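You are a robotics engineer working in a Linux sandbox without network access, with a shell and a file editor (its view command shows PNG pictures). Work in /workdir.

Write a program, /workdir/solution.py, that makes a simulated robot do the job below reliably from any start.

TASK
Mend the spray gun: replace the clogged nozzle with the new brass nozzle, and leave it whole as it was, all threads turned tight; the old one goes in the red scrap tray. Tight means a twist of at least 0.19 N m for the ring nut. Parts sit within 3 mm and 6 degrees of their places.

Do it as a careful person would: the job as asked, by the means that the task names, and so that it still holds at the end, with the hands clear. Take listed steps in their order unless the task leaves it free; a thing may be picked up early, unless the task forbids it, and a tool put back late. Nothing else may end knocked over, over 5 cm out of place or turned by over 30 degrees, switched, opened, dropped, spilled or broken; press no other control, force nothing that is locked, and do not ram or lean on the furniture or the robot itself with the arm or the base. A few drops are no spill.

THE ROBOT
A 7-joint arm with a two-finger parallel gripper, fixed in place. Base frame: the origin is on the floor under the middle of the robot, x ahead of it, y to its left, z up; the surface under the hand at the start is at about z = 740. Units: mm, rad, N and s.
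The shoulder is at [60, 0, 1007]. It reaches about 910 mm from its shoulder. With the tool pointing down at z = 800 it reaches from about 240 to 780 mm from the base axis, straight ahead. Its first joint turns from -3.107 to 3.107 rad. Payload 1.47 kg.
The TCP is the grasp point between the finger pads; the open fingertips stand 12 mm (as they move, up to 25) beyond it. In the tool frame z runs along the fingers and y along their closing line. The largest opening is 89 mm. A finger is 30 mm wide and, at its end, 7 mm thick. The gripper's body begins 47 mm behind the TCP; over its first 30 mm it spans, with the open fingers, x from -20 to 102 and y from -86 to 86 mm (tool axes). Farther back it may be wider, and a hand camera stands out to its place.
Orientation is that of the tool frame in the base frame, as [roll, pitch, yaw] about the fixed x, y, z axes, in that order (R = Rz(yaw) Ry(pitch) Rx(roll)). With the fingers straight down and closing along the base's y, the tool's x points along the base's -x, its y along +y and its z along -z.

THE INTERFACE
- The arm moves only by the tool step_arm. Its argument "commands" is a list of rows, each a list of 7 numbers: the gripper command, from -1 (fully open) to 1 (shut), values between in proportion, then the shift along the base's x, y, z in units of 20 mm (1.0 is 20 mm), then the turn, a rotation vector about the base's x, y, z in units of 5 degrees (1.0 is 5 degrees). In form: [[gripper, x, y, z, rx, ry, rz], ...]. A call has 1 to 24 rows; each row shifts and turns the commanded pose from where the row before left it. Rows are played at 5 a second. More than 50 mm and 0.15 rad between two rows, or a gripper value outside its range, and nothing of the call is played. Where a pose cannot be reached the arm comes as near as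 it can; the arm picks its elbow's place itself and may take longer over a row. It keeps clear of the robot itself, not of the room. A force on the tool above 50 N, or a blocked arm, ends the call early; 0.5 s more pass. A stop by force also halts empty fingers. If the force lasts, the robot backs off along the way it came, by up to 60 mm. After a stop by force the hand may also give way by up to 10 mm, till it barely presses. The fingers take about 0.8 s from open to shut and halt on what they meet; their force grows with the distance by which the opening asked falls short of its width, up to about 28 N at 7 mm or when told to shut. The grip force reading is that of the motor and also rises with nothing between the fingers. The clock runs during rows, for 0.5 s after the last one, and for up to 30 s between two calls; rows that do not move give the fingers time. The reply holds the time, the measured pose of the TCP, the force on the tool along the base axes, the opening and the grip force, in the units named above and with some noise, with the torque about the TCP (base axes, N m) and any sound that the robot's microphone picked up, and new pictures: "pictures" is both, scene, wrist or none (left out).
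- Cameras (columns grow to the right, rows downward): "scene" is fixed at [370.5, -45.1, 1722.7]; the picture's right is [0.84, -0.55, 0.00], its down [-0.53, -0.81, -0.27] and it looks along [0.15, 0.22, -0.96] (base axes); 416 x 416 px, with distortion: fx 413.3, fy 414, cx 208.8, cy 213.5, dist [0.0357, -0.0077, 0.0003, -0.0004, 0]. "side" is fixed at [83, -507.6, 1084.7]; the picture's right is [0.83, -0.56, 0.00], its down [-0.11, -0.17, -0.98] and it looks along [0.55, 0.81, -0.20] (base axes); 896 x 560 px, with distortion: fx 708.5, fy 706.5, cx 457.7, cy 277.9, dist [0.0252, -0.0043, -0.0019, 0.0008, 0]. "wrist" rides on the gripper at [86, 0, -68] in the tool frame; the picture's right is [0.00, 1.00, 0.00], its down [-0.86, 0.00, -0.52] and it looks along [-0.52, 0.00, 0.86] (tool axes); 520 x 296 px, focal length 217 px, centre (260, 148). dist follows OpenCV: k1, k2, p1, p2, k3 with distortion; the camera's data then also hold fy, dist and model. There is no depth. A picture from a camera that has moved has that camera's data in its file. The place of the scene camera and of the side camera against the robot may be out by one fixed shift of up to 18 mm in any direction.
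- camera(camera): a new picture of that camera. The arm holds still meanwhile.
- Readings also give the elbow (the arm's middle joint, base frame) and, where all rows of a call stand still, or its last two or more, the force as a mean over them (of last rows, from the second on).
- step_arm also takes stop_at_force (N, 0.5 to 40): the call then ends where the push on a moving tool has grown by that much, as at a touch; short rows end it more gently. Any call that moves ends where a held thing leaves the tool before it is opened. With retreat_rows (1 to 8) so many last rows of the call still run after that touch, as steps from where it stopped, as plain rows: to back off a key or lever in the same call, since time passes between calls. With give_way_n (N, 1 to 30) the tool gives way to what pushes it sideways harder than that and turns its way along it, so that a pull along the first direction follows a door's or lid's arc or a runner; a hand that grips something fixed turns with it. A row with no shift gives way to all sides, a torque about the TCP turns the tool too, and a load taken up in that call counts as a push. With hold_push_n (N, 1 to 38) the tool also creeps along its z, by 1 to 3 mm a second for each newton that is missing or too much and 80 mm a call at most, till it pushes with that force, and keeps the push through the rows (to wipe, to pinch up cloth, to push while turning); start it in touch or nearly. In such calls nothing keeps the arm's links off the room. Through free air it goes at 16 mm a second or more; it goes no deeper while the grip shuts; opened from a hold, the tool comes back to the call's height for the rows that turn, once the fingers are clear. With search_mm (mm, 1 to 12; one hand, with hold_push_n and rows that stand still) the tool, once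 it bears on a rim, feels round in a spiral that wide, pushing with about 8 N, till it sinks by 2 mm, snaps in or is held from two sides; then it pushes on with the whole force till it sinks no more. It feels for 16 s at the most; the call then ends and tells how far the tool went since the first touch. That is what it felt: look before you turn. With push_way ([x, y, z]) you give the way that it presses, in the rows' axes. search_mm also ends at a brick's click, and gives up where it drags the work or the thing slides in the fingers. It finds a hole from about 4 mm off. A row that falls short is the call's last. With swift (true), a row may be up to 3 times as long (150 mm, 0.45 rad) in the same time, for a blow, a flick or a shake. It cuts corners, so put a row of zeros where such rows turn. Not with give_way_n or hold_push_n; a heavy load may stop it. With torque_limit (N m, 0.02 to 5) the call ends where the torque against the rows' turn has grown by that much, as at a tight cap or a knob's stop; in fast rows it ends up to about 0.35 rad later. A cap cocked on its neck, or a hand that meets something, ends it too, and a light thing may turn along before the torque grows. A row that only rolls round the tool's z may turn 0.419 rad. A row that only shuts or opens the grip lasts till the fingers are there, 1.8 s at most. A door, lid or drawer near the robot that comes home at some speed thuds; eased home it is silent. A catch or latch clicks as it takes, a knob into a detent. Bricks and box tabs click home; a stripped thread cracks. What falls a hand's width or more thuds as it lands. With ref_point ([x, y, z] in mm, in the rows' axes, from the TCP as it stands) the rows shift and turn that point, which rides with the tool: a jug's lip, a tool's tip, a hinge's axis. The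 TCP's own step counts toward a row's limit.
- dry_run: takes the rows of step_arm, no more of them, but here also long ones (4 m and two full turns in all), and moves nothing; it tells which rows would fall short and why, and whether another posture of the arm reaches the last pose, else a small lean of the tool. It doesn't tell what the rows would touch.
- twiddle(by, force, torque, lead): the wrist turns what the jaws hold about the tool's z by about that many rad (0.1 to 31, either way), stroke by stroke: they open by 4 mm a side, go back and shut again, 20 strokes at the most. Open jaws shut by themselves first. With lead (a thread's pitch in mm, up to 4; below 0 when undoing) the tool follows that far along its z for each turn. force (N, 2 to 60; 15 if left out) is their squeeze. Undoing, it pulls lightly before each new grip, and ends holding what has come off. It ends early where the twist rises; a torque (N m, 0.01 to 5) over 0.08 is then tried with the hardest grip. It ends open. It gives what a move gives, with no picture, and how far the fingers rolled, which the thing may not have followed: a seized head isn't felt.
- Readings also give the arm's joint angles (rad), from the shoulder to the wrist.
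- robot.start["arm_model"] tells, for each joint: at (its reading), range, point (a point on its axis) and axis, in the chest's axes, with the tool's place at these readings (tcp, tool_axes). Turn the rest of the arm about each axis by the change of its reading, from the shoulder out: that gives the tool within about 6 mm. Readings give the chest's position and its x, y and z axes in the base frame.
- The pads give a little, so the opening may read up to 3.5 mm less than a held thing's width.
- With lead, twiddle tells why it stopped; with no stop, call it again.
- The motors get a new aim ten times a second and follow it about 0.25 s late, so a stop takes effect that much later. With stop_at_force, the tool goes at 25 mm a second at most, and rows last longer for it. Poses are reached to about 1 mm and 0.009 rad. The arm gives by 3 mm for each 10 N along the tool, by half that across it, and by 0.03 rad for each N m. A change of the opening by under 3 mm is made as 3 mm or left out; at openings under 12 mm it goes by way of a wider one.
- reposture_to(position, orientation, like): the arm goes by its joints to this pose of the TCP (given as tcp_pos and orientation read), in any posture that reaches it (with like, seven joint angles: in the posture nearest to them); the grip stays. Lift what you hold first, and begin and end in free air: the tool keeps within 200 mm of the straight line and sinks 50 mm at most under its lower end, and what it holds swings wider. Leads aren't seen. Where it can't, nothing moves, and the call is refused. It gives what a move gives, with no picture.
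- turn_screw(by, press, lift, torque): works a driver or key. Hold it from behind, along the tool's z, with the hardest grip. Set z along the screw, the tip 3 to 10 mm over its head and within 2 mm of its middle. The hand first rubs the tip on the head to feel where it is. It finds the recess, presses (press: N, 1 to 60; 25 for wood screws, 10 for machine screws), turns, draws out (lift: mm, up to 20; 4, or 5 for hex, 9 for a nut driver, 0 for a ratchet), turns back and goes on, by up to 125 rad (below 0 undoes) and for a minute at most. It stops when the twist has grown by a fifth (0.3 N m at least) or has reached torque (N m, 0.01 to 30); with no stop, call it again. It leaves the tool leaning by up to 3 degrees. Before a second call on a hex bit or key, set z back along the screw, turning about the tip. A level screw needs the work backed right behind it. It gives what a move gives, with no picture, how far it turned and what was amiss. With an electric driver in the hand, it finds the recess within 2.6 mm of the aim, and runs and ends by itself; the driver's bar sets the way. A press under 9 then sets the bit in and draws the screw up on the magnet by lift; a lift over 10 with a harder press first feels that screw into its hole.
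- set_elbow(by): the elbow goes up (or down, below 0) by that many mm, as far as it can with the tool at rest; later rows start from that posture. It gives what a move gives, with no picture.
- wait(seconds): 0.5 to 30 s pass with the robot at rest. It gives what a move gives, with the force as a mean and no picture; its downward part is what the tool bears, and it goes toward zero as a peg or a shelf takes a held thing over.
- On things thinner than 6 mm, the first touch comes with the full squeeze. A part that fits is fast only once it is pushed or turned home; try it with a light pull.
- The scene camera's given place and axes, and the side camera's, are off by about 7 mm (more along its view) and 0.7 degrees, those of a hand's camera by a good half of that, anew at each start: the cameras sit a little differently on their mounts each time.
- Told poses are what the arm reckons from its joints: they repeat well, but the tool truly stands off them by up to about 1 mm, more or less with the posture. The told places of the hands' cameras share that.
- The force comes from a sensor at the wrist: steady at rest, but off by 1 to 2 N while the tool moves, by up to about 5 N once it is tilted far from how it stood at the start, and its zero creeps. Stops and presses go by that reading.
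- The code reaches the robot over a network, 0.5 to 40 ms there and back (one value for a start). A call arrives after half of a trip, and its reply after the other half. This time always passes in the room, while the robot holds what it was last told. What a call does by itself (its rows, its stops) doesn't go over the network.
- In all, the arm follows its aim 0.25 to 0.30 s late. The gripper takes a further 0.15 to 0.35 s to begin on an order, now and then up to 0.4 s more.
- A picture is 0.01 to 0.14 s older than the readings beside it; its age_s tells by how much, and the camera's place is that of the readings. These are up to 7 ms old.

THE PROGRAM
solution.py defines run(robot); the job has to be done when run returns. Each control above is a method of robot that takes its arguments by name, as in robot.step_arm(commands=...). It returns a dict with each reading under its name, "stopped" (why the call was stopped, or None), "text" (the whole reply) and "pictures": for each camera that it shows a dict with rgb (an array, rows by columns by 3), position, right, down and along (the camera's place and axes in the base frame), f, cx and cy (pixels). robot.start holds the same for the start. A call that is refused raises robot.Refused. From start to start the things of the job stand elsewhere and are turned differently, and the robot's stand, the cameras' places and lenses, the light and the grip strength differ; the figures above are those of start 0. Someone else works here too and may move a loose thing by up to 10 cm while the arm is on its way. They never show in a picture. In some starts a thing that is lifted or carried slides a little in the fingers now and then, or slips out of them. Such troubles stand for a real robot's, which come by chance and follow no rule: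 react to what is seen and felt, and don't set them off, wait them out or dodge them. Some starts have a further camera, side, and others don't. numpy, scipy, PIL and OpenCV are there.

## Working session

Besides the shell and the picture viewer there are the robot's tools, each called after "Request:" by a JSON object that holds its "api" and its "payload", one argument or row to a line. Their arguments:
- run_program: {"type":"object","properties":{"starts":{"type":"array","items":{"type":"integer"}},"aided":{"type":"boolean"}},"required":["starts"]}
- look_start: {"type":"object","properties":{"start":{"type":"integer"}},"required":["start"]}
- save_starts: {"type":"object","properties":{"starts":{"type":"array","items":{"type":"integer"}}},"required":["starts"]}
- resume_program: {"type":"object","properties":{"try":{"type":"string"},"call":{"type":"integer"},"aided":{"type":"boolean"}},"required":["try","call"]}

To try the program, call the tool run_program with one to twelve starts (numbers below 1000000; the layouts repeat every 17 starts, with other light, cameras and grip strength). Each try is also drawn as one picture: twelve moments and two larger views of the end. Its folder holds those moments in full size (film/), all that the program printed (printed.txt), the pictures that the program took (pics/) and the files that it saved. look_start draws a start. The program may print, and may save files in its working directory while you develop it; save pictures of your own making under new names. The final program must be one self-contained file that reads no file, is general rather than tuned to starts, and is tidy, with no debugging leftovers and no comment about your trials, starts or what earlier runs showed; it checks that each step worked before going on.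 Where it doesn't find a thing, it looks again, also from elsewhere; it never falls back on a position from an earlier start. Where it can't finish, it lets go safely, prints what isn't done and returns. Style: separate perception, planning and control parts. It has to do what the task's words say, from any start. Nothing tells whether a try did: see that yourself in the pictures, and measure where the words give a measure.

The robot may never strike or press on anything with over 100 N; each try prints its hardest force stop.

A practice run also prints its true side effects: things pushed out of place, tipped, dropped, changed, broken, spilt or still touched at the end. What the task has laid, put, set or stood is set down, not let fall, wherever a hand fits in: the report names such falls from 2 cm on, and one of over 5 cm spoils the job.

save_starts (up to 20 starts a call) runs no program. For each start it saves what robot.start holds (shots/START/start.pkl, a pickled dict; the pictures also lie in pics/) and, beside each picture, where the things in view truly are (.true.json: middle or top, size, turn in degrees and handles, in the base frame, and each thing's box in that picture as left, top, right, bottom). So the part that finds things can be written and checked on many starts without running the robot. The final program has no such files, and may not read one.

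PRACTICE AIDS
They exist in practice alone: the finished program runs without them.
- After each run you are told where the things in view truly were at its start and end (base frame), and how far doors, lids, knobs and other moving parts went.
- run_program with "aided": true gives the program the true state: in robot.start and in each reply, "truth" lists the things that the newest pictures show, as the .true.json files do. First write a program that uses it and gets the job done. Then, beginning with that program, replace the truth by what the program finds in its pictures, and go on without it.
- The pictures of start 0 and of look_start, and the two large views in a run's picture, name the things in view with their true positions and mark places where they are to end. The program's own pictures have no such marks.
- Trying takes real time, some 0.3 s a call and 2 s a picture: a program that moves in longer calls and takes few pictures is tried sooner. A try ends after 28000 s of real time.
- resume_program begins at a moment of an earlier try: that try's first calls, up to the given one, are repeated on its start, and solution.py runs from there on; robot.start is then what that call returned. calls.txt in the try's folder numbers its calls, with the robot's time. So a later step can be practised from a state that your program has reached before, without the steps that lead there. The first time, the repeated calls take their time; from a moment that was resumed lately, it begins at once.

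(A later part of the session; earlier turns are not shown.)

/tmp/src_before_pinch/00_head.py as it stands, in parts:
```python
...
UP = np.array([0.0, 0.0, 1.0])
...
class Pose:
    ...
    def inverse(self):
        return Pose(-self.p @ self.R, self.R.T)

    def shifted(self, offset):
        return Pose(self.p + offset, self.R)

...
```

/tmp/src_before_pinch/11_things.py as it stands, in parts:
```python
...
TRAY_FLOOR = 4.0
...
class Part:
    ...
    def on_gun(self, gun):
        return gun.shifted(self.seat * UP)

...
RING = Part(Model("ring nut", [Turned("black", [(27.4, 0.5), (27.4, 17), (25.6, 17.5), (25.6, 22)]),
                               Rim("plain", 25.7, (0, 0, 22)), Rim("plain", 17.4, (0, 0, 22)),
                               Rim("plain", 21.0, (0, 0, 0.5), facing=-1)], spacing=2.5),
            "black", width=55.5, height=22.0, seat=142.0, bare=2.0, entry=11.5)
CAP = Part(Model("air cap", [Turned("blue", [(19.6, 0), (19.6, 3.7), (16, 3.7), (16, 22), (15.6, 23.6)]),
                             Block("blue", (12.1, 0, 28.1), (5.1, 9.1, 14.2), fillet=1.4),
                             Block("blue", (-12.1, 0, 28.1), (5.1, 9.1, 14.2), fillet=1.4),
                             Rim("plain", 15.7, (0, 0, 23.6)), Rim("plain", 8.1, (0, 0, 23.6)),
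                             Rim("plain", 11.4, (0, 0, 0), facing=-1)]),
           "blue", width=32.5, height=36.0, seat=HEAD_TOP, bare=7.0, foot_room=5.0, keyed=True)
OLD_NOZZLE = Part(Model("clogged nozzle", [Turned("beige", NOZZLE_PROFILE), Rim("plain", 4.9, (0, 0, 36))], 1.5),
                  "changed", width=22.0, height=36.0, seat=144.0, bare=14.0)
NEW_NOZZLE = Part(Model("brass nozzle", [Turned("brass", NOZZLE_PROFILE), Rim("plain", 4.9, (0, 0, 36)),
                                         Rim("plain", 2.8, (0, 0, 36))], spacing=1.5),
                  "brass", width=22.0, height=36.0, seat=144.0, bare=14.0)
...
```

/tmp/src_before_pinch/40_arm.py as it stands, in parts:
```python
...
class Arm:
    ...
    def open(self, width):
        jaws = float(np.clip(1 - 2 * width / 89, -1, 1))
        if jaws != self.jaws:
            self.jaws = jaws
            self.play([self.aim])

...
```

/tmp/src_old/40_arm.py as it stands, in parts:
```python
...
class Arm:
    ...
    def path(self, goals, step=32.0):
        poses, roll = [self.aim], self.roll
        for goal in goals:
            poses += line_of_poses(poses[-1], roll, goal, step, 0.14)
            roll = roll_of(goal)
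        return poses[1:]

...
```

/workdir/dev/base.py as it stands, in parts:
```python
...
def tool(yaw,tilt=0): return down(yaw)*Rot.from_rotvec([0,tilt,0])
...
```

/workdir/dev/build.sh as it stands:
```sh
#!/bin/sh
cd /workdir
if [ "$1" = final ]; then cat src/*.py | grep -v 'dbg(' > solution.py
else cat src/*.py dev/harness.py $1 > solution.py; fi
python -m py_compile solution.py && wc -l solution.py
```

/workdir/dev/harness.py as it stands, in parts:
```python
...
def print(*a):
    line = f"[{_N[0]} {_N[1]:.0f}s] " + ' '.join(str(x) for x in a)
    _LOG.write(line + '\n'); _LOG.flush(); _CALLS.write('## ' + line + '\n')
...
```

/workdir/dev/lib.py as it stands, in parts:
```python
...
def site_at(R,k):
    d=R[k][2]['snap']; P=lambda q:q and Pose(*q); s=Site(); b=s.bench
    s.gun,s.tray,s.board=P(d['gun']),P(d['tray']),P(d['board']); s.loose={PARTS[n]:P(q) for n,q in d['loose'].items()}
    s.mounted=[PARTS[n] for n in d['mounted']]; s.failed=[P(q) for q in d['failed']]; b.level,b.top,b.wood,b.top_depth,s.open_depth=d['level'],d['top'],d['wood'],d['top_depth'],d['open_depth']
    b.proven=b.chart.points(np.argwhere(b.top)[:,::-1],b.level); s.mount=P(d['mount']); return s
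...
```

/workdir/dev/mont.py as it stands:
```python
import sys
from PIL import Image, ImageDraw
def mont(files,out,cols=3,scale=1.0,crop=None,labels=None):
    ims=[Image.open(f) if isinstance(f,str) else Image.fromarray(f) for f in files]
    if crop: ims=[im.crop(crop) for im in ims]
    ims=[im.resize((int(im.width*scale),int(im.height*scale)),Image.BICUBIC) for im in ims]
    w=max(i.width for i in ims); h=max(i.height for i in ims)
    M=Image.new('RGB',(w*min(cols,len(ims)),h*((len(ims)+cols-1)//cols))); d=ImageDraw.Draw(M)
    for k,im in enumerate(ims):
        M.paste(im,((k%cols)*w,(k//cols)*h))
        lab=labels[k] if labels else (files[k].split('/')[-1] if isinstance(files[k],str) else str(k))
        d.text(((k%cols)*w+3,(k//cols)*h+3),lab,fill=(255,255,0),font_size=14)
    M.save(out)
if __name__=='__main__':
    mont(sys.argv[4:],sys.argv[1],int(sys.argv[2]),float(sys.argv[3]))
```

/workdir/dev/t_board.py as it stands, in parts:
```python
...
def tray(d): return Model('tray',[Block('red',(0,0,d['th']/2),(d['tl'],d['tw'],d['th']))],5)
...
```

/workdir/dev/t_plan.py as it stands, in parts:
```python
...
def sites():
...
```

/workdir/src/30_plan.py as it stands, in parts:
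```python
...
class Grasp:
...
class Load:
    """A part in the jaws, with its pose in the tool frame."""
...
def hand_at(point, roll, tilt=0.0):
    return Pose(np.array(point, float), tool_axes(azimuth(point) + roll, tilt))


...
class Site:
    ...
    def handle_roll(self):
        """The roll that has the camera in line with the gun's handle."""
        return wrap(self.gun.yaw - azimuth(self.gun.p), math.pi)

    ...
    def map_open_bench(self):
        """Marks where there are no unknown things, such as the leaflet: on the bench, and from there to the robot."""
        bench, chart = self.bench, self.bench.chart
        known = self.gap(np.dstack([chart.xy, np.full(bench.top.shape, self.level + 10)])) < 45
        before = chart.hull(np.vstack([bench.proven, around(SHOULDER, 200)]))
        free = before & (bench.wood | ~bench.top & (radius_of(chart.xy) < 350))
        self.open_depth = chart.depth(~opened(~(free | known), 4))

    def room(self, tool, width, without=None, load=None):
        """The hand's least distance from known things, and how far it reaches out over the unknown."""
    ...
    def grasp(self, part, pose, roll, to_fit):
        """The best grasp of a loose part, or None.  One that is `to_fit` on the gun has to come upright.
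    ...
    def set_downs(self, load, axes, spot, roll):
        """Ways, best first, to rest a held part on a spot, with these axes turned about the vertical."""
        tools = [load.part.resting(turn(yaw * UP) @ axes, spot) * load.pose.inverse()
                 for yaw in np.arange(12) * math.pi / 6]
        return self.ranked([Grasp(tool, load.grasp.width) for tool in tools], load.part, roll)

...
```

```bash
cd /workdir && cat src/00_head.py src/23_find.py src/21_calib.py
```

```text
"""Mend the spray gun: swap its clogged nozzle for the new brass one.

The head comes apart from the top: ring nut (threaded), air cap (loose), nozzle
(a plain stem in a bore).  All places come from the cameras.  The hand camera is
first calibrated on the bench top; solid models of the parts are then fitted to
its pictures.  Units are mm, rad, N and N m, in the robot's base frame.

Parts of this file: geometry, models, perception, planning, control, the job.
"""
import contextlib
import copy
import dataclasses
import functools
import itertools
import math
from dataclasses import dataclass

import cv2
import numpy as np
from scipy import ndimage, optimize
from scipy.spatial.transform import Rotation

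# ============================================================================
# Geometry
# ============================================================================

UP = np.array([0.0, 0.0, 1.0])
SHOULDER = np.array([60.0, 0.0, 1007.0])


class Trouble(Exception):
    """A step can't be finished."""


def wrap(angle, period=2 * math.pi):
    return (angle + period / 2) % period - period / 2


def unit(vector):
    return vector / np.maximum(np.linalg.norm(vector, axis=-1, keepdims=True), 1e-9)


def heading(angle):
    return np.array([math.cos(angle), math.sin(angle), 0.0])


def bearing(vector):
    return math.atan2(vector[1], vector[0])


def turn(rotvec):
    return cv2.Rodrigues(np.asarray(rotvec, float))[0]


def rotvec_of(matrix):
    return Rotation.from_matrix(matrix).as_rotvec()


def at_height(point, z):
    return np.array([point[0], point[1], z], float)


def flat_distance(a, b):
    return math.hypot(a[0] - b[0], a[1] - b[1])


def azimuth(point):
    return bearing(point - SHOULDER)


def radius_of(points):
    """The distance from the arm's upright axis."""
    return np.linalg.norm(np.asarray(points)[..., :2] - SHOULDER[:2], axis=-1)


@dataclass
class Pose:
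    """A frame: its origin p and the matrix R whose columns are its axes."""
    p: np.ndarray
    R: np.ndarray

    @staticmethod
    def upright(p, yaw=0.0):
        return Pose(np.array(p, float), turn(yaw * UP))

    def apply(self, points):
        return np.asarray(points, float) @ self.R.T + self.p

    def undo(self, points):
        return (np.asarray(points, float) - self.p) @ self.R

    def __mul__(self, other):
        return Pose(self.apply(other.p), self.R @ other.R)

    def inverse(self):
        return Pose(-self.p @ self.R, self.R.T)

    def shifted(self, offset):
        return Pose(self.p + offset, self.R)

    @property
    def yaw(self):
        return bearing(self.R[:, 0])

    @property
    def axis(self):
        return self.R[:, 2]

    @property
    def lean(self):
        """The angle between the frame's z axis and the vertical."""
        return math.acos(np.clip(self.R[2, 2], -1, 1))


def is_lying(pose):
    return abs(pose.axis[2]) < 0.7


def is_upright(pose):
    return pose.axis[2] >= 0.7


def tool_axes(yaw, tilt=0.0):
    """Fingers down and the camera's side towards `yaw`; `tilt` raises the camera's side."""
    return turn(yaw * UP) @ np.diag([1.0, -1.0, -1.0]) @ turn([0.0, tilt, 0.0])


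def yaw_and_tilt(axes):
    yaw = math.atan2(axes[0, 1], -axes[1, 1])
    return yaw, math.atan2(axes[:, 2] @ heading(yaw), -axes[2, 2])


SLIDING = freedom(shift=(8, 8, 0), swing=(0, 0, 0.1))
TUMBLING = freedom(shift=(6, 6, 4), swing=(0.06, 0.06, 0.3))


FOUND = 0.38   # the least support with which a loose part counts as found


def colour_map(views, chart, colour, z):
    """For each cell of the level z, the share of the views that see this colour there."""
    layers = np.array([chart.lay_out(view, [getattr(view.colours, colour) * view.clear, view.clear], z)
                       for view in views])
    return layers[:, 0].sum(0) / np.maximum(layers[:, 1].sum(0), 1)


def likely_places(views, colour, z, footprint, size, turns=1, least=0.3):
    """Poses on the level z, best first, where a footprint is filled with a colour and its surroundings are not."""
    cell = 5.0 if size > 100 else 3.0
    chart = Chart(SHOULDER + (330, 0, 0), 1600, cell)
    seen = colour_map(views, chart, colour, z)
    steps = np.arange(-(size / 2 + 30) // cell, (size / 2 + 30) // cell + 1.5) * cell
    x, y = np.meshgrid(steps - steps.mean(), steps - steps.mean())
    yaws, scores = np.arange(turns) * math.pi / turns, []
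    for yaw in yaws:
        inside = footprint(x * math.cos(yaw) + y * math.sin(yaw), y * math.cos(yaw) - x * math.sin(yaw))
        around = grown(inside, round(24 / cell)) & ~grown(inside, round(11 / cell))
        scores.append(cv2.filter2D(seen, -1, inside / inside.sum() - around / around.sum()))
    best = np.max(scores, axis=0) * (radius_of(chart.xy) > 200) * (radius_of(chart.xy) < 830)
    rows, columns = np.nonzero((best > least) & (best == ndimage.maximum_filter(best, round(size / cell))))
    return [Pose.upright(chart.points((column, row), z), yaws[np.argmax([score[row, column] for score in scores])])
            for row, column in sorted(zip(rows, columns), key=lambda place: -best[place])]


def rectangle(block):
    return lambda x, y: (abs(x) < block.high[0]) & (abs(y) < block.high[1])


def good_fits(model, starts, views, ways, least=0.0, least_seen=0.0, **options):
    """The fits from several starting poses, best first, without the poor ones."""
    fits = [fit_model(model, start, views, ways, **options) for start in starts]
    return sorted((fit for fit in fits if fit.support >= least and fit.seen >= least_seen), key=lambda f: -f.support)


def best_fit(*arguments, **options):
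    return next(iter(good_fits(*arguments, **options)), None)


def find_gun(views, level, least=0.3):
    places = likely_places(views, "green", level + 12, rectangle(PLATE), 250, turns=24, least=0.2)
    starts = [Pose.upright(at_height(place.p - PLATE.place.p[0] * heading(place.yaw + half), level), place.yaw + half)
              for place in places[:3] for half in (0, math.pi)]
    return best_fit(GUN, starts, views, SLIDING, least)


def find_tray(views, bench):
    places = likely_places(views, "red", bench.level + 14, rectangle(TRAY.solids[0]), 150, turns=18)
    return best_fit(TRAY, bench.keep(places, 100)[:3], views, SLIDING, 0.35)


def find_board(views, bench):
    """The spares board has the bench's colour, so it is found by its two holes."""
    places = likely_places(views, "black", bench.level + 23, lambda x, y: np.hypot(abs(x) - 25, y) < 7, 66, turns=24)
    return best_fit(BOARD, bench.keep(places, 60)[:6], views, SLIDING, 0.38, reach=6)


def find_scrap(view, tray):
    """The spot in the red tray that has the old nozzle's colour and size, or None."""
    x, y = np.meshgrid(np.arange(-48, 49), np.arange(-39, 40))
    points = tray.apply(np.dstack([x, y, np.full(x.shape, 18)]))
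    filled = ndimage.uniform_filter(sample(view.colours.beige * view.clear, view.project(points)), 17, mode="constant")
    dbg("scrap", round(float(filled.max()), 2))
    return at_height(points[filled > 0.9 * filled.max()].mean(0), tray.p[2]) if filled.max() > 0.55 else None


def part_spots(part, views, bench):
    """Spots on the bench, likeliest first, where there is something of a part's colour and size."""
    radius = 0.42 * part.width
    places = likely_places(views, part.colour, bench.level + 14, lambda x, y: np.hypot(x, y) < radius, 2.4 * radius)
    return sorted((place.p for place in bench.keep(places, 70)), key=lambda spot: bench.inside(spot) < 0)


def resting_axes(part):
    """The ways in which a part may come to rest: on its foot, upside down, and on its side."""
    eighths = np.arange(8) * math.pi / 4
    spins = [turn(angle * UP) for angle in (eighths[:4] if part.keyed else [0.0])]
    ends = [np.eye(3)] + ([turn([0, math.pi, 0])] if part in (RING, CAP) else [])
    side = turn([0, math.radians(101 if part is CAP else 90), 0])
    return [axes @ spin for axes in ends + [turn(yaw * UP) @ side for yaw in eighths] for spin in spins]


def around(spot, step, rings=1):
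    """A spot and more in rings round it, all about a step apart."""
    return [spot] + [spot + ring * step * heading(k * math.pi / 3 / ring)
                     for ring in range(1, rings + 1) for k in range(6 * ring)]


def scattered(pose, step):
    return [Pose(p, pose.R) for p in around(pose.p, step)]


def find_part(part, spots, views, screens):
    """Fits a loose part near the spots: roughly as it would rest there, then finely and free to lean on things."""
    options = dict(least_seen=0.35, screens=screens, pivot=part.height / 2)
    starts = [part.resting(axes, spot) for spot in spots for axes in resting_axes(part)]
    starts = [start for ways, count in ((freedom((6, 6, 0), (0, 0, 0.3)), 4), (TUMBLING, 3))
              for fit in good_fits(part.model, starts, views, ways, **options)[:count]
              for start in scattered(fit.pose, 4)]
    fits = good_fits(part.model, starts, views, TUMBLING, FOUND, reach=4, **options)
    fit = next((fit for fit in fits if part.lowest(fit.pose) > min(spot[2] for spot in spots) - 6), None)
    return tell_ends(part, fit, views, screens) if fit and part is NEW_NOZZLE else fit


def tell_ends(nozzle, fit, views, screens):
    """The fit, or the nozzle end for end.  Standing, its tip shows the dark orifice; lying, its silhouette tells."""
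    reverse = fit.pose * Pose(nozzle.height * UP, turn([0, math.pi, 0]))
    other = best_fit(nozzle.model, scattered(reverse, 3), views, TUMBLING, reach=4, screens=screens)
    if is_lying(fit.pose):
        return min(fit, other, key=lambda either: misfit(nozzle.model, either.pose, views, screens))
    tip = fit.pose.apply(around(nozzle.height * UP, 1.0, 2))
    return other if any(sample(view.colours.brass, view.project(tip)).min() > 0.5 for view in views) else fit


def find_again(part, pose, view, screens):
    """Fits a part where it is expected to lie."""
    ways = freedom((4, 4, 0), (0, 0, 0.15 if part.keyed or is_lying(pose) else 0))
    return best_fit(part.model, scattered(pose, 3), [view], ways, 0.25, reach=4, screens=screens, pivot=part.height / 2)


def head_poses(part, gun):
    """The ways in which a part may come to rest on the gun's head, other than on its seat."""
    seat, face = part.on_gun(gun), gun.p + HEAD_TOP * UP
    if part in (CAP, RING):
        spins = [turn(k * math.pi / 4 * UP) for k in range(4 if part.keyed else 1)]
        poses = [Pose(seat.p + higher * UP, turn(lean) @ spin) for spin in spins for higher in (0, 12, 24, 34)
                 for lean in around(0 * UP, 0.25)[:7 if higher else 1]]
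        hooked = [(turn(lean * np.cross(UP, heading(side))), face + 20 * heading(side) + higher * UP)
                  for side in np.arange(12) * math.pi / 6 for lean, higher in ((0.6, 28), (1.15, 20))]
        return poses + [Pose(middle - part.height / 2 * axes[:, 2], axes) for axes, middle in hooked if part is RING]
    return ([part.resting(axes, spot) for spot in around(face, 13) for axes in resting_axes(part)]
            + [part.resting(turn([0, math.pi, 0]), face - 7 * UP)])


def is_bare(gun, view):
    """Whether the face of the gun's head is smooth all round, with nothing on it."""
    colours = sample(view.colours.log, view.project(gun.apply(circle(14.5, HEAD_TOP, 1.2)[0])))
    return np.abs(colours - np.roll(colours, 3, axis=0)).max() < 0.22


def find_on_head(part, gun, views, screens):
    """Fits a part on the gun's head.  Any pose but its seat has to fit clearly better."""
    if all(is_bare(gun, view) for view in views):
        return None
    spin, options = 0.2 * part.keyed, dict(least_seen=0.35, screens=screens, pivot=part.height / 2)
    seated = best_fit(part.model, [part.on_gun(gun)], views, freedom((3, 3, 4), (0.03, 0.03, spin)), 0.3, **options)
    least = seated.support + 0.04 if seated else 0.3
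    ways = freedom((4, 4, 4), (0.1, 0.1, 0.3))
    return best_fit(part.model, head_poses(part, gun), views, ways, least, **options) or seated


def find_in_jaws(part, in_hand, view):
    """Fits an upright part in the jaws, down which it may have slid."""
    starts = [(view.tool * in_hand).shifted(-lower * UP) for lower in (0, 4, 8, 12)]
    ways = freedom(shift=(0.5, 0.7, 2), swing=(0, 0, 0.05 if part.keyed else 0), axes=view.tool.R)
    return best_fit(part.model, starts, [view], ways, 0.2, reach=6, pivot=part.height / 2)


class Chart:
    """A square grid on a level plane, on which pictures are laid out flat."""

    def __init__(self, centre, span, cell):
        self.cell, self.count = cell, int(span / cell)
        self.corner = np.array(centre[:2], float) - span / 2
        steps = np.arange(self.count) * cell
        self.xy = np.stack(np.meshgrid(self.corner[0] + steps, self.corner[1] + steps), -1)

    def points(self, cells, z):
        xy = self.corner + np.asarray(cells, float) * self.cell
        return np.concatenate([xy, np.full(xy.shape[:-1] + (1,), z)], -1)

    def cells(self, points):
        return (np.asarray(points, float)[..., :2] - self.corner) / self.cell

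    def depth(self, mask):
        """How far each cell lies inside a mask; below zero outside it."""
        mask = np.pad(mask, 1)
        depth = ndimage.distance_transform_edt(mask) - ndimage.distance_transform_edt(~mask)
        return (depth[1:-1, 1:-1] * self.cell).astype(np.float32)

    def hull(self, points):
        """The mask of the cells between these points."""
        corners = cv2.convexHull(self.cells(points).round().astype(np.int32))
        return cv2.fillConvexPoly(np.zeros((self.count,) * 2, np.uint8), corners, 1) > 0

    def value(self, layer, points):
        return sample(layer, np.clip(self.cells(points), 0, self.count - 1))

    def lay_out(self, view, images, z):
        pixels = view.project(np.dstack([self.xy, np.full(self.xy.shape[:2], z)])).astype(np.float32)
        return [cv2.remap(np.asarray(image, np.float32), pixels, None, cv2.INTER_LINEAR) for image in images]


def bench_mask(view):
    """Pixels of bare wood, with the paint spots on it."""
    return ~opened(view.colours.wood < 0.5, 4) & ~opened(view.colours.black > 0.5, 2)


def grain_matches(views, chart, level, reach):
    """Spots of the bench top seen twice: rows of view, view, pixel, pixel."""
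    half, flats = 13, []
    for view in views:
        grain, bench = chart.lay_out(view, [view.colours.log[..., 1:].mean(-1), bench_mask(view)], level)
        grain = cv2.GaussianBlur(grain, (0, 0), 0.8) - cv2.GaussianBlur(grain, (0, 0), 5)
        near = np.linalg.norm(chart.xy - view.camera.p[:2], axis=-1) < 1.3 * (view.camera.p[2] - level)
        usable = cv2.erode(((bench > 0.9) & near).astype(np.uint8), np.ones((2 * half + 5,) * 2, np.uint8))
        usable = np.pad(usable[40:-40, 40:-40], 40)
        spots = cv2.goodFeaturesToTrack(grain, 250, 0.005, 14, mask=usable, blockSize=9)
        flats.append((grain, usable, [] if spots is None else spots.reshape(-1, 2).astype(int)))
    rows = []
    for i, j in itertools.permutations(range(len(views)), 2):
        for x, y in [spot for spot in flats[i][2] if flats[j][1][spot[1], spot[0]]][:40]:
            patch = flats[i][0][y - half:y + half + 1, x - half:x + half + 1]
            area = flats[j][0][y - half - reach:y + half + reach + 1, x - half - reach:x + half + reach + 1]
            likeness = cv2.matchTemplate(area, patch, cv2.TM_CCOEFF_NORMED)
            _, best, _, (u, v) = cv2.minMaxLoc(likeness)
            if best < 0.75 or min(u, v) == 0 or max(u, v) == 2 * reach:
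                continue
            peak = likeness[v - 1:v + 2, u - 1:u + 2]
            slope = np.array([peak[1, 2] - peak[1, 0], peak[2, 1] - peak[0, 1]]) / 2
            mixed = (peak[2, 2] + peak[0, 0] - peak[0, 2] - peak[2, 0]) / 4
            curve = np.array([[peak[1, 2] + peak[1, 0] - 2 * best, mixed],
                              [mixed, peak[2, 1] + peak[0, 1] - 2 * best]])
            if np.linalg.eigvalsh(curve)[1] > -0.02:
                continue
            found = np.array([x + u - reach, y + v - reach]) - np.linalg.solve(curve, slope)
            rows.append([i, j, *views[i].project(chart.points([x, y], level)),
                         *views[j].project(chart.points(found, level))])
    return np.array(rows).reshape(-1, 6)


def calibrate(views, centre, level):
    """The hand camera's mount and the bench's height that make all pictures agree on the bench top.

    Also returns points that were found to lie on the bench.
    """
    chart = Chart(centre, 1200, 1.25)
    spread = np.array([5.0, 5.0, 5.0, 0.01, 0.01, 0.01, 15.0])
    state = np.zeros(7)

    def apply(x):
        mount = Pose(x[:3], turn(x[3:6]))
        for view in views:
            view.remount(mount)
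        return mount, level + x[6]

    def both_ends(x, rows):
        z = apply(x)[1]
        ends = np.zeros((2, len(rows), 3))
        for k, view in enumerate(views):
            for side in (0, 1):
                mine = rows[:, side] == k
                ends[side, mine] = view.on_level(rows[mine, 2 + 2 * side:4 + 2 * side], z)
        return ends

    def misfit(x, rows):
        first, second = both_ends(x, rows)
        return np.concatenate([(first - second)[:, :2].ravel(), 0.3 * x / spread])

    for reach, softness in ((20, 2.0), (5, 0.5)):
        rows = grain_matches(views, chart, apply(state)[1], reach)
        if len(rows) < 40:
            raise Trouble("too little of the bench top is in view")
        state = optimize.least_squares(misfit, state, args=(rows,), x_scale=spread,
                                       loss="cauchy", f_scale=softness).x
    first, second = both_ends(state, rows)
    agree = np.linalg.norm(first - second, axis=1) < 1.2
    if agree.sum() < 40 or agree.mean() < 0.5:
        raise Trouble("the pictures of the bench top don't agree")
    return *apply(state), first[agree]


class Bench:
    """The bench top: its height, the part of it that has been seen, and the bare wood on that."""

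    def __init__(self):
        self.level = BENCH_GUESS
        self.chart = Chart(SHOULDER + (330, 0, 0), 1600, 5.0)
        self.proven = np.zeros((0, 3))
        self.top = self.wood = np.zeros((self.chart.count,) * 2, bool)
        self.top_depth = None

    def extend(self, views, points):
        """Takes in more pictures, and points that lie on the bench."""
        self.proven = np.vstack([self.proven, points])
        self.top = self.chart.hull(self.proven)
        self.top_depth = self.chart.depth(self.top)
        layers = np.array([self.chart.lay_out(view, [bench_mask(view) & view.clear, view.clear], self.level)
                           for view in views]).sum(0)
        self.wood = self.wood | (layers[0] > 0.55 * np.maximum(layers[1], 1))

    def inside(self, points):
        return self.chart.value(self.top_depth, points)

    def keep(self, places, margin):
        """The places that are on the bench or within `margin` of it, brought down to its level."""
        return [Pose(at_height(place.p, self.level), place.R) for place in places if self.inside(place.p) > -margin]
```

```bash
cd /workdir && cat src/40_arm.py && cat dev/brief.sh dev/sub.py dev/harness.py
```

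```text
# ============================================================================
# Control
# ============================================================================

GIVE = np.array([0.2, 0.2, 0.3])   # how far the arm gives for each newton


class Arm:
    """Moves the hand through absolute poses, and keeps the latest readings."""

    def __init__(self, robot):
        self.robot = robot
        self.jaws = -1.0
        self.mount = Pose.upright((0, 0, 0))
        self.tare = np.zeros(4)
        self.read(robot.start)
        self.aim = self.tool

    def read(self, reply):
        self.reply = reply
        axes = Rotation.from_euler("xyz", reply["orientation"]).as_matrix()
        self.tool = Pose(np.array(reply["tcp_pos"], float), axes)
        self.force = np.array(reply["force"], float) - self.tare[:3]
        self.twist = reply["moment"][2] - self.tare[3]
        self.width = reply["width"]

    @property
    def roll(self):
        """The hand's turn from the outward direction, counted on past half a turn as the wrist is."""
        roll, wrist = roll_of(self.aim), -self.reply["joint angles"][6]
        return roll if abs(roll) < 2.6 else wrist + wrap(roll - wrist)

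    def rows(self, poses):
        return [[self.jaws, *((new.p - old.p) / 20).tolist(), *(np.degrees(rotvec_of(new.R @ old.R.T)) / 5).tolist()]
                for old, new in zip([self.aim, *poses], poses)]

    def play(self, poses, **options):
        """Goes through the poses, one row each, in whole tenths of a mm.  Returns whether it got to the last."""
        poses = [Pose(self.aim.p + np.round(pose.p - self.aim.p, 1), pose.R) for pose in poses]
        for first in range(0, len(poses), 24):
            batch = poses[first:first + 24]
            self.read(self.robot.step_arm(commands=self.rows(batch), **options))
            if self.reply["stopped"] or "out of reach" in self.reply["text"]:
                self.aim = self.tool
                return False
            self.aim = batch[-1]
        return True

    def move(self, *goals, step=32.0, **options):
        poses, roll = [self.aim], self.roll
        for goal in goals:
            poses += line_of_poses(poses[-1], roll, goal, step, 0.14)
            roll = roll_of(goal)
        return self.play(poses[1:], **options)

    def feel(self, goal, force=3.0):
        """Moves slowly till the goal or a touch.  Returns whether it touched."""
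        start, way = self.aim.p, unit(goal.p - self.aim.p)
        touched = not self.move(goal, step=3.0, stop_at_force=force)
        if touched:
            self.aim = Pose(start + way * ((self.tool.p - start) @ way), goal.R)
        return touched

    def is_at(self, pose):
        return np.linalg.norm(self.tool.p - pose.p) < 1.6 and np.linalg.norm(rotvec_of(pose.R @ self.tool.R.T)) < 0.02

    def settle(self):
        """In free air, makes up for what is left between the aim and the hand's place."""
        goal = self.aim
        if not self.is_at(goal):
            self.rest()
        if not self.is_at(goal):
            dbg("SETTLE", self.tool.p - goal.p, np.degrees(rotvec_of(goal.R @ self.tool.R.T)))
            self.aim = self.tool
            self.play([goal])

    def search(self):
        """Feels round in a spiral, pushing lightly, till the held part sinks into its place."""
        if self.play([self.aim] * 2, hold_push_n=5, search_mm=6, push_way=[0, 0, -1]):
            self.aim = self.tool.shifted(-GIVE * self.force * UP)

    def zero_force(self):
        self.tare = self.tare + [*self.force, self.twist]
        self.read(self.reply)

    def comply(self, push=0.0):
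        """Goes along with something fixed that the jaws hold, till it only presses down on it with `push`."""
        excess = self.force - push * UP
        if np.linalg.norm(excess) > 2.0:
            self.play([self.aim.shifted(GIVE * excess)])

    def spin(self, angle, rate=0.4, lead=0.0, **options):
        """Turns the hand about the vertical, anticlockwise from above, and rises by `lead` for each turn."""
        count = math.ceil(abs(angle) / rate)
        return self.play([Pose(self.aim.p + lead * part / math.tau * UP, turn(part * UP) @ self.aim.R)
                          for part in np.arange(1, count + 1) * angle / count], **options)

    def open(self, width):
        jaws = float(np.clip(1 - 2 * width / 89, -1, 1))
        if jaws != self.jaws:
            self.jaws = jaws
            self.play([self.aim])

    def shut(self):
        self.open(0)

    def holds(self, width):
        return self.jaws == 1 and self.reply["finger_force"] > 8 and abs(self.width - width) < 0.12 * width + 2

    def rest(self):
        """Stands still, for steady readings."""
        self.play([self.aim] * 2)

    def look(self):
        self.play([self.aim], pictures="wrist")
        return View(self.reply["pictures"]["wrist"], self.tool, self.width).remount(self.mount)

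    def overview(self):
        return View(self.robot.camera(camera="scene")["pictures"]["scene"])

    def is_tangled(self):
        """Whether the shoulder or the forearm has wound round, which brings joints near their ends."""
        joints = self.reply["joint angles"]
        return abs(joints[2]) > 1.5 or abs(joints[4]) > 1.7

    def untangle(self):
        """Goes back to the plain posture with the elbow up.  The hand swings about meanwhile."""
        like = [azimuth(self.tool.p), 0.0, 0.0, 1.7, 0.0, 1.7, -roll_of(self.tool)]
        with contextlib.suppress(self.robot.Refused):
            self.read(self.robot.reposture_to(position=self.reply["tcp_pos"], orientation=self.reply["orientation"],
                                              like=like))
            self.aim = self.tool
        dbg("untangled", self.reply["joint angles"])

    def raise_elbow(self):
        self.read(self.robot.set_elbow(by=150))


#!/bin/sh
for d in /workdir/runs/$1_*; do echo "== ${d##*/}"; grep -E "DROP|putting|located|stopping|not done|mended|again|SETTLE|Error|SOUND|looking" $d/log.txt | grep -v "^\[2[0-9] .*located" | sed 's/; putting that right//' | cut -c1-130; done
def sub(f,a,b,n=1):
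    f='/workdir/src/'+{'H':'00_head','M':'10_models','T':'11_things','V':'20_view','C':'21_calib','F':'22_fit','D':'23_find','P':'30_plan','A':'40_arm','J':'50_job'}[f]+'.py'
    s=open(f).read(); assert s.count(a)==n,(f,a,s.count(a)); open(f,'w').write(s.replace(a,b))


# ---- dev harness ----
import pickle as _pk, traceback as _tb, builtins as _bi, time as _time
np.set_printoptions(precision=1, suppress=True, linewidth=200, legacy='1.25')
_LOG = open('log.txt', 'w'); _CALLS = open('moves.txt', 'w'); _REC = []; _N = [0, 0.0]
def print(*a):
    line = f"[{_N[0]} {_N[1]:.0f}s] " + ' '.join(str(x) for x in a)
    _LOG.write(line + '\n'); _LOG.flush(); _CALLS.write('## ' + line + '\n')
dbg = print
_OLD = []
def replay(run, n): _OLD[:] = _pk.load(open(f'/workdir/runs/{run}/rec.pkl', 'rb'))[:n + 1]
_JOB = []; _jinit = Job.__init__
def _ji(self, robot): _JOB[:] = [self]; _jinit(self, robot)
Job.__init__ = _ji
def _snap():
    j = _JOB[0]; s = j.site; P = lambda q: q and (q.p, q.R)
    return dict(gun=P(s.gun), tray=P(s.tray), board=P(s.board), loose={k.name: P(v) for k, v in s.loose.items()}, mounted=[k.name for k in s.mounted], failed=[P(q) for q in s.failed],
                level=s.level, mount=P(j.arm.mount), top=s.bench.top, wood=s.bench.wood, top_depth=s.bench.top_depth, open_depth=s.open_depth, load=j.load and (j.load.part.name, P(j.load.pose), j.load.grasp.width, j.load.grasp.kind))
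class _Proxy:
    def __init__(s, robot): s._r = robot; s.start = _OLD[0][2] if _OLD else robot.start; s.Refused = robot.Refused; _REC.append(('start', {}, dict(s.start)))
    def __getattr__(s, name):
        def call(**kw):
            if _N[0] + 1 < len(_OLD):
                assert _OLD[_N[0] + 1][0] == name
                r = _OLD[_N[0] + 1][2]
                if 'commands' in kw and (np.shape(kw['commands']) != np.shape(_OLD[_N[0] + 1][1]['commands']) or np.abs(np.subtract(kw['commands'], _OLD[_N[0] + 1][1]['commands'])).max() > 1e-3): print('REPLAY DIFFERS')
            else: r = getattr(s._r, name)(**kw)
            _N[0] += 1; _N[1] = r.get('t', _N[1]); rec = dict(r); rec['snap'] = _snap(); _REC.append((name, kw, rec))
            opts = {k: v for k, v in kw.items() if k != 'commands'}
            T = ' | '.join(f"{t['name'][:5]} {t.get('centre')} y{t['yaw']} t{t.get('tilt')}" for t in (r.get('truth') or []) if t['name'][:4] in ('ring', 'air ', 'bras', 'clog'))
            snd = [l for l in r['text'].split('\n') if 'sound' in l]
            _CALLS.write(f"{_N[0]} {name} n{len(kw.get('commands', []))} {opts} t{r.get('t')} {r.get('tcp_pos')} {r.get('orientation')} F{r.get('force')} M{r.get('moment')} w{r.get('width')} j7 {(r.get('joint angles') or [0]*7)[6]} {(r['stopped'] or '')[:90]} {snd or ''} {T} {r['text'][:300] if name == 'dry_run' else ''}\n"); _CALLS.flush()
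            if snd: print('SOUND', snd)
            return r
        return call
_run = run
def run(robot):
    try: _run(_Proxy(robot))
    except BaseException: print(_tb.format_exc()); _bi.print('CRASH')
    finally:
        print('END cpu', round(_time.process_time()))
        _pk.dump(_REC, open('rec.pkl', 'wb'))
```

```bash
cd /workdir && dev/build.sh && (cd dev && time python t_hem.py 2>&1 | tail -20)
```

```text
2060 solution.py
('air cap', 'scrap tray') 6 none 0 tight 0
('air cap', 'spares board') 5 none 0 tight 0
('air cap', 'spray gun') 24 none 0 tight 1
('brass nozzle', 'scrap tray') 10 none 0 tight 0
('brass nozzle', 'spares board') 14 none 0 tight 0
('brass nozzle', 'spray gun') 64 none 6 tight 14
('ring nut', 'scrap tray') 5 none 0 tight 0
('ring nut', 'spares board') 2 none 0 tight 0
('ring nut', 'spray gun') 10 none 0 tight 1
cpu [0.67 0.94 1.05]
real	1m0.199s
user	1m56.201s
sys	0m0.855s
```

```bash
cd /workdir && cat dev/t_hem.py | head -50 && cat dev/lib.py | head -60 && cat src/11_things.py
```

```text
# parts that have rolled against something: how much room does the best grasp have?
import sys; sys.path.insert(0,'/workdir/dev')
from lib import *
import lib, collections
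from multiprocessing import Pool
def surface(part):
    pr=part.model.solids[0].profile; zs=np.arange(0,pr[-1,1]+.1,2.); rs=np.interp(zs,pr[:,1],pr[:,0])
    if part is CAP: zs=np.append(zs,[28,35]); rs=np.append(rs,[12,12])
    return np.vstack([circle(r,z,3)[0] for r,z in zip(rs,zs)])
def make(job):
    run,c,seed=job; rng=np.random.default_rng(seed); out=[]
    for k in range(4):
        s=site_at([(0,0,c)],0); s.loose={}
        part=[NEW_NOZZLE,NEW_NOZZLE,CAP,[NEW_NOZZLE,RING][seed%2]][k]; P=surface(part)
        for _ in range(3000):
            start=at_height(s.gun.p+rng.normal(0,130,3),s.level); yaw=rng.uniform(0,6.3)
            axes=turn(yaw*UP)@(turn([0,math.radians(101 if part is CAP else 90),0]) if part is not RING else np.eye(3))
            pose=part.resting(axes,start)
            if s.gap(pose.apply(P)).min()<5 or not 330<radius_of(start)<700: continue
            way=heading(yaw+rng.choice([-1,1])*math.pi/2)
            for _ in range(40):
                g=s.gap(pose.apply(P)).min()
                if g<0.5 or flat_distance(part.middle(pose),start)>120: break
                pose=pose.shifted(way*min(g,20))
            if g<0.5 and radius_of(pose.p)<700: out.append((run,part.name,(pose.p,pose.R))); break
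    return out
def one(c):
    run,name,p=c; s=site_at([(0,0,S[run])],0); s.map_open_bench(); s.failed=[]; s.loose={}; part=PARTS[name]; pose=Pose(*p)
    near=min(s.things(),key=lambda t:t[0].gap(t[1],part.middle(pose)[None])[0])[0].name
    t=time.process_time(); g=s.grasp(part,pose,0.0,False)
    return run,name,near,(round(float(s.room(g.tool,g.opening,part)[0]),1) if g else -1),s.gun.undo(part.middle(pose)).round(),round(radius_of(pose.p)),time.process_time()-t
S={k:v for k,v in pickle.load(open('/workdir/dev/sites.pkl','rb')).items() if v}
if __name__=='__main__':
    f='/workdir/dev/hem.pkl'
    if not os.path.exists(f): pickle.dump([r for o in Pool(2).map(make,[(k,v,i) for i,(k,v) in enumerate(S.items())],1) for r in o],open(f,'wb'))
    out=Pool(2).map(one,pickle.load(open(f,'rb')),2)
    for key in sorted({r[1:3] for r in out}):
        g=np.array([r[3] for r in out if r[1:3]==key]); print(key,len(g),'none',(g<0).sum(),'tight',((g>=0)&(g<2)).sum())
    print('cpu',np.percentile([r[-1] for r in out],[50,90,100]))
    if len(sys.argv)>1:
        for r in out:
            if r[3]<2: print(r[:-1])
import glob,pickle,sys,os,time,json
sys.path.insert(0,'/workdir/dev')
from mont import mont
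for _f in sorted(glob.glob('/workdir/src/*.py')):
    exec(compile(open(_f).read(),_f,'exec'))
dbg=print
def view_of(s):
    r=s['read']
    if s['cam']!='wrist': return View(s['pic'])
    return View(s['pic'],Pose(np.array(r['tcp_pos'],float),Rotation.from_euler('xyz',r['orientation']).as_matrix()),r['width'])
def load(run): return pickle.load(open(f'/workdir/runs/{run}/shots.pkl','rb'))
def tru(S,name):
    for s in (S if isinstance(S,list) else [S]):
        for t in s['truth'] or []:
            if t['name']==name: return t
SURVEYS=[os.path.basename(p) for p in sorted(glob.glob('/workdir/runs/00[78]_*'))]
np.set_printoptions(precision=2,suppress=True,linewidth=170)
def overlay(v,items,scale=4,size=(130,110),centre=None,gamma=0.7,screens=()):
    """crop around first item with the outlines drawn"""
    E=[EdgeEvidence(m,p,v,screens,3) for m,p in items]
    c=centre if centre is not None else (E[0].pixels.min(0)+E[0].pixels.max(0))/2 if len(E[0].pixels) else v.size/2
    o=np.array(c)-np.array(size)/2
    M=np.array([[scale,0,-o[0]*scale],[0,scale,-o[1]*scale]],float)
    im=cv2.warpAffine(v.rgb,M,(int(size[0]*scale),int(size[1]*scale)),flags=cv2.INTER_CUBIC)
    im=np.ascontiguousarray((255*(np.clip(im,0,255)/255)**gamma).astype(np.uint8))
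    for e in E:
        for q,s in zip(e.pixels,e.support()):
            cv2.circle(im,tuple(int(round(x)) for x in (q-o)*scale),1,(0,255,0) if s>0.3 else (255,0,255),-1)
    return im
def mount_of(run):
    C=pickle.load(open('/workdir/dev/calib.pkl','rb')); st=run.split('_')[1]
    for (r,n),(p,R,z,_) in C.items():
        if r.split('_')[1]==st and n==11: return Pose(p,R),z
def tpose(t,z=740):
    h=t['size'][2]
    return Pose.upright(np.array(t['centre'])-[0,0,h/2-(z-740)],math.radians(t['yaw']))
def rec(run): return pickle.load(open(f'/workdir/runs/{run}/rec.pkl','rb'))
def rpose(r): return Pose(np.array(r['tcp_pos'],float),Rotation.from_euler('xyz',r['orientation']).as_matrix())
def rview(r,mount=None):
    v=View(r['pictures']['wrist'],rpose(r),r['width'])
    return v.remount(mount) if mount else v
def replay_job(run, upto=None, hook=None):
    """runs the solution.py of that run against its own record; returns its namespace and job"""
    src=open(f'/workdir/runs/{run}/solution.py').read().split('# ---- dev harness ----')[0]
    import types
    mod=types.ModuleType('old'); sys.modules['old']=mod; ns=mod.__dict__; exec(compile(src,'old','exec'),ns); ns['print']=ns['dbg']=lambda *a:None
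    R=rec(run); k=[0]
    class Stop(BaseException): pass
    class Rob:
        start=R[0][2]; Refused=ValueError
        def __getattr__(s,name):
            def call(**kw):
                k[0]+=1
                if k[0]>=len(R) or (upto and k[0]>upto): raise Stop()
                if hook: hook(k[0],job)
                return R[k[0]][2]
            return call
    job=ns['Job'](Rob())
    try: job.mend()
    except Stop: pass
BENCH_GUESS = 740.0   # the bench's height until it is measured
HEAD_TOP = 156.0      # the face of the gun's head, above the bench
TRAY_FLOOR = 4.0
PITCH = 3.0           # of the ring nut's right-hand thread

# The gun's origin lies on the bench under the head's axis, and its x axis runs along the handle.
PLATE = Block("green", (40, 0, 8.9), (229, 103, 9.7))
GUN = Model("spray gun", [
    PLATE,
    Turned("plain", [(28.3, 14), (28.3, 40)]),
    Turned("plain", [(17.2, 40), (17.2, 92), (22.6, 104), (22.6, 132), (25, 136), (25, 142), (20.1, 142),
                     (20.1, HEAD_TOP)]),
    Turned("plain", [(19.1, 15), (19.1, 62), (20.9, 62), (20.9, 66)],
           Pose(107.7 * UP, turn([0, -math.pi / 2, 0]))),
    Block("plain", (68.6, 0, 56.1), (115, 21.4, 32.7), pitch=0.192),
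    Block("red", (60, 0, 102.9), (92, 16.2, 4.7), pitch=0.22)], spacing=4.0)
BORE = Model("bore", [Rim("black", 8.1, (0, 0, HEAD_TOP))])
AIR_INLET = Model("air inlet", [Block("brass", (140, 0, 42), (40, 20, 20))])

TRAY = Model("scrap tray", [Block("red", (0, 0, 12), (115, 96, 24))], spacing=5.0)
TRAY_SHELL = Model("scrap tray", [Block("red", (0, 0, TRAY_FLOOR / 2), (115, 96, TRAY_FLOOR)),
                                  *(Block("red", (side * 54.5, 0, 12), (6, 96, 24)) for side in (-1, 1)),
                                  *(Block("red", (0, side * 45, 12), (115, 6, 24)) for side in (-1, 1))])
BOARD = Model("spares board", [Block("plain", (0, 0, 4.3), (110, 80, 8.6)), Block("plain", (0, 0, 11.5), (90, 44, 23)),
                               Rim("black", 8.2, (25, 0, 23)), Rim("black", 8.2, (-25, 0, 23))], spacing=5.0)

NOZZLE_PROFILE = [(7.6, 0), (7.6, 10), (10.8, 11), (10.8, 24), (4.8, 36)]


@dataclass(eq=False)
class Part:
    """A part of the gun's head.  Its origin is the middle of its foot, its z axis points up on the gun."""
    model: Model
    colour: str
    width: float          # across the jaws
    height: float
    seat: float           # the height of its foot above the bench when it sits on the gun
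    bare: float           # how much of it stays free below the fingertips
    foot_room: float = 1.5  # the least that does
    entry: float = 0.0    # how far above its seat it comes to rest when it is only set on
    keyed: bool = False   # whether it has to be in line with the gun's handle

    @property
    def name(self):
        return self.model.name

    @property
    def hold(self):
        """The height of the TCP above its foot when it is held upright."""
        return self.bare + fingertip_reach(self.width)

    def middle(self, pose):
        return pose.apply(self.height / 2 * UP)

    def on_gun(self, gun):
        return gun.shifted(self.seat * UP)

    def turned_like(self, pose, other):
        """Of the cap's two poses that look alike, the one that is nearer to `other`."""
        return pose * Pose.upright((0, 0, 0), math.pi) if self.keyed and pose.R[:, 0] @ other.R[:, 0] < 0 else pose

    def lowest(self, pose):
        """The height of its lowest point."""
        rims = np.vstack([self.model.solids[0].profile, [4.0, self.height]])
        return pose.p[2] + (rims[:, 1] * math.cos(pose.lean) - rims[:, 0] * math.sin(pose.lean)).min()

    def resting(self, axes, spot):
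        """Its pose with these axes when it rests on `spot`, with its middle straight above that."""
        pose = Pose(spot - self.height / 2 * axes[:, 2], axes)
        return pose.shifted((spot[2] - self.lowest(pose)) * UP)


RING = Part(Model("ring nut", [Turned("black", [(27.4, 0.5), (27.4, 17), (25.6, 17.5), (25.6, 22)]),
                               Rim("plain", 25.7, (0, 0, 22)), Rim("plain", 17.4, (0, 0, 22)),
                               Rim("plain", 21.0, (0, 0, 0.5), facing=-1)], spacing=2.5),
            "black", width=55.5, height=22.0, seat=142.0, bare=2.0, entry=11.5)
CAP = Part(Model("air cap", [Turned("blue", [(19.6, 0), (19.6, 3.7), (16, 3.7), (16, 22), (15.6, 23.6)]),
                             Block("blue", (12.1, 0, 28.1), (5.1, 9.1, 14.2), fillet=1.4),
                             Block("blue", (-12.1, 0, 28.1), (5.1, 9.1, 14.2), fillet=1.4),
                             Rim("plain", 15.7, (0, 0, 23.6)), Rim("plain", 8.1, (0, 0, 23.6)),
                             Rim("plain", 11.4, (0, 0, 0), facing=-1)]),
           "blue", width=32.5, height=36.0, seat=HEAD_TOP, bare=7.0, foot_room=5.0, keyed=True)
OLD_NOZZLE = Part(Model("clogged nozzle", [Turned("beige", NOZZLE_PROFILE), Rim("plain", 4.9, (0, 0, 36))], 1.5),
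                  "changed", width=22.0, height=36.0, seat=144.0, bare=14.0)
NEW_NOZZLE = Part(Model("brass nozzle", [Turned("brass", NOZZLE_PROFILE), Rim("plain", 4.9, (0, 0, 36)),
                                         Rim("plain", 2.8, (0, 0, 36))], spacing=1.5),
                  "brass", width=22.0, height=36.0, seat=144.0, bare=14.0)


def gun_with(parts):
    """The gun with these parts on its head."""
    shown = [part for part in parts if part in (CAP, RING) or CAP not in parts]
    solids = [solid.raised(part.seat) for part in shown for solid in part.model.solids]
    return Model(GUN.name, GUN.solids + (solids or BORE.solids), GUN.spacing)


def fingertip_reach(width):
    """How far the fingertips stand beyond the TCP at this opening; they swing on 55 mm links."""
    return math.sqrt(55.0 ** 2 - (width / 2 - 9.0) ** 2) - 29.8


def fingers(width):
    tip = fingertip_reach(width)
    return Model("fingers", [Block("black", (0, side * (width / 2 + thick / 2), tip - back - 20), (30, thick, 40))
                             for side in (-1, 1) for thick, back in ((8, 0), (13, 15), (34, 42))])
```

```bash
cd /workdir/dev && cat > t_onhead.py <<'EOF'
import sys; sys.path.insert(0,'/workdir/dev')
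from lib import *
import collections
S={k:v for k,v in pickle.load(open('/workdir/dev/sites.pkl','rb')).items() if v}
res=collections.Counter()
for run,c in list(S.items())[:17]:
    s=site_at([(0,0,c)],0); s.map_open_bench(); s.failed=[]; s.loose={}
    for part,mounted,up in ((OLD_NOZZLE,[],0),(NEW_NOZZLE,[],0),(NEW_NOZZLE,[],8),(CAP,[NEW_NOZZLE],0),(CAP,[OLD_NOZZLE],0),(RING,[NEW_NOZZLE,CAP],11.5),(RING,[NEW_NOZZLE,CAP],0)):
        s.mounted=mounted
        pose=part.on_gun(s.gun).shifted(up*UP)
        g=s.grasp(part,pose,0.0,True)
        res[part.name,up,len(mounted),g and g.kind, g and round(g.cost), g and round(float(s.room(g.tool,g.width,part)[0]),0)]+=1
    s.mounted=[]
    pose=OLD_NOZZLE.on_gun(s.gun); tool=hand_at(pose.p+OLD_NOZZLE.hold*UP,s.handle_roll())
    load=Load(OLD_NOZZLE,tool.inverse()*pose,Grasp(tool,22.))
    way=next(s.set_downs(load,pose.R,s.tray.p+TRAY_FLOOR*UP,0.),None)
    res['tray',way is not None]+=1
for k,v in sorted(res.items(),key=str): print(k,v)
EOF
python t_onhead.py
```

```text
('air cap', 0, 1, 'axial', 0, 5.0) 20
('air cap', 0, 1, 'axial', 1, 5.0) 14
('brass nozzle', 0, 0, 'axial', 5, 4.0) 17
('brass nozzle', 8, 0, 'axial', 0, 10.0) 17
('clogged nozzle', 0, 0, 'axial', 5, 4.0) 17
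('ring nut', 0, 2, 'axial', 0, 8.0) 17
('ring nut', 11.5, 2, 'axial', 0, 8.0) 17
('tray', True) 17
```

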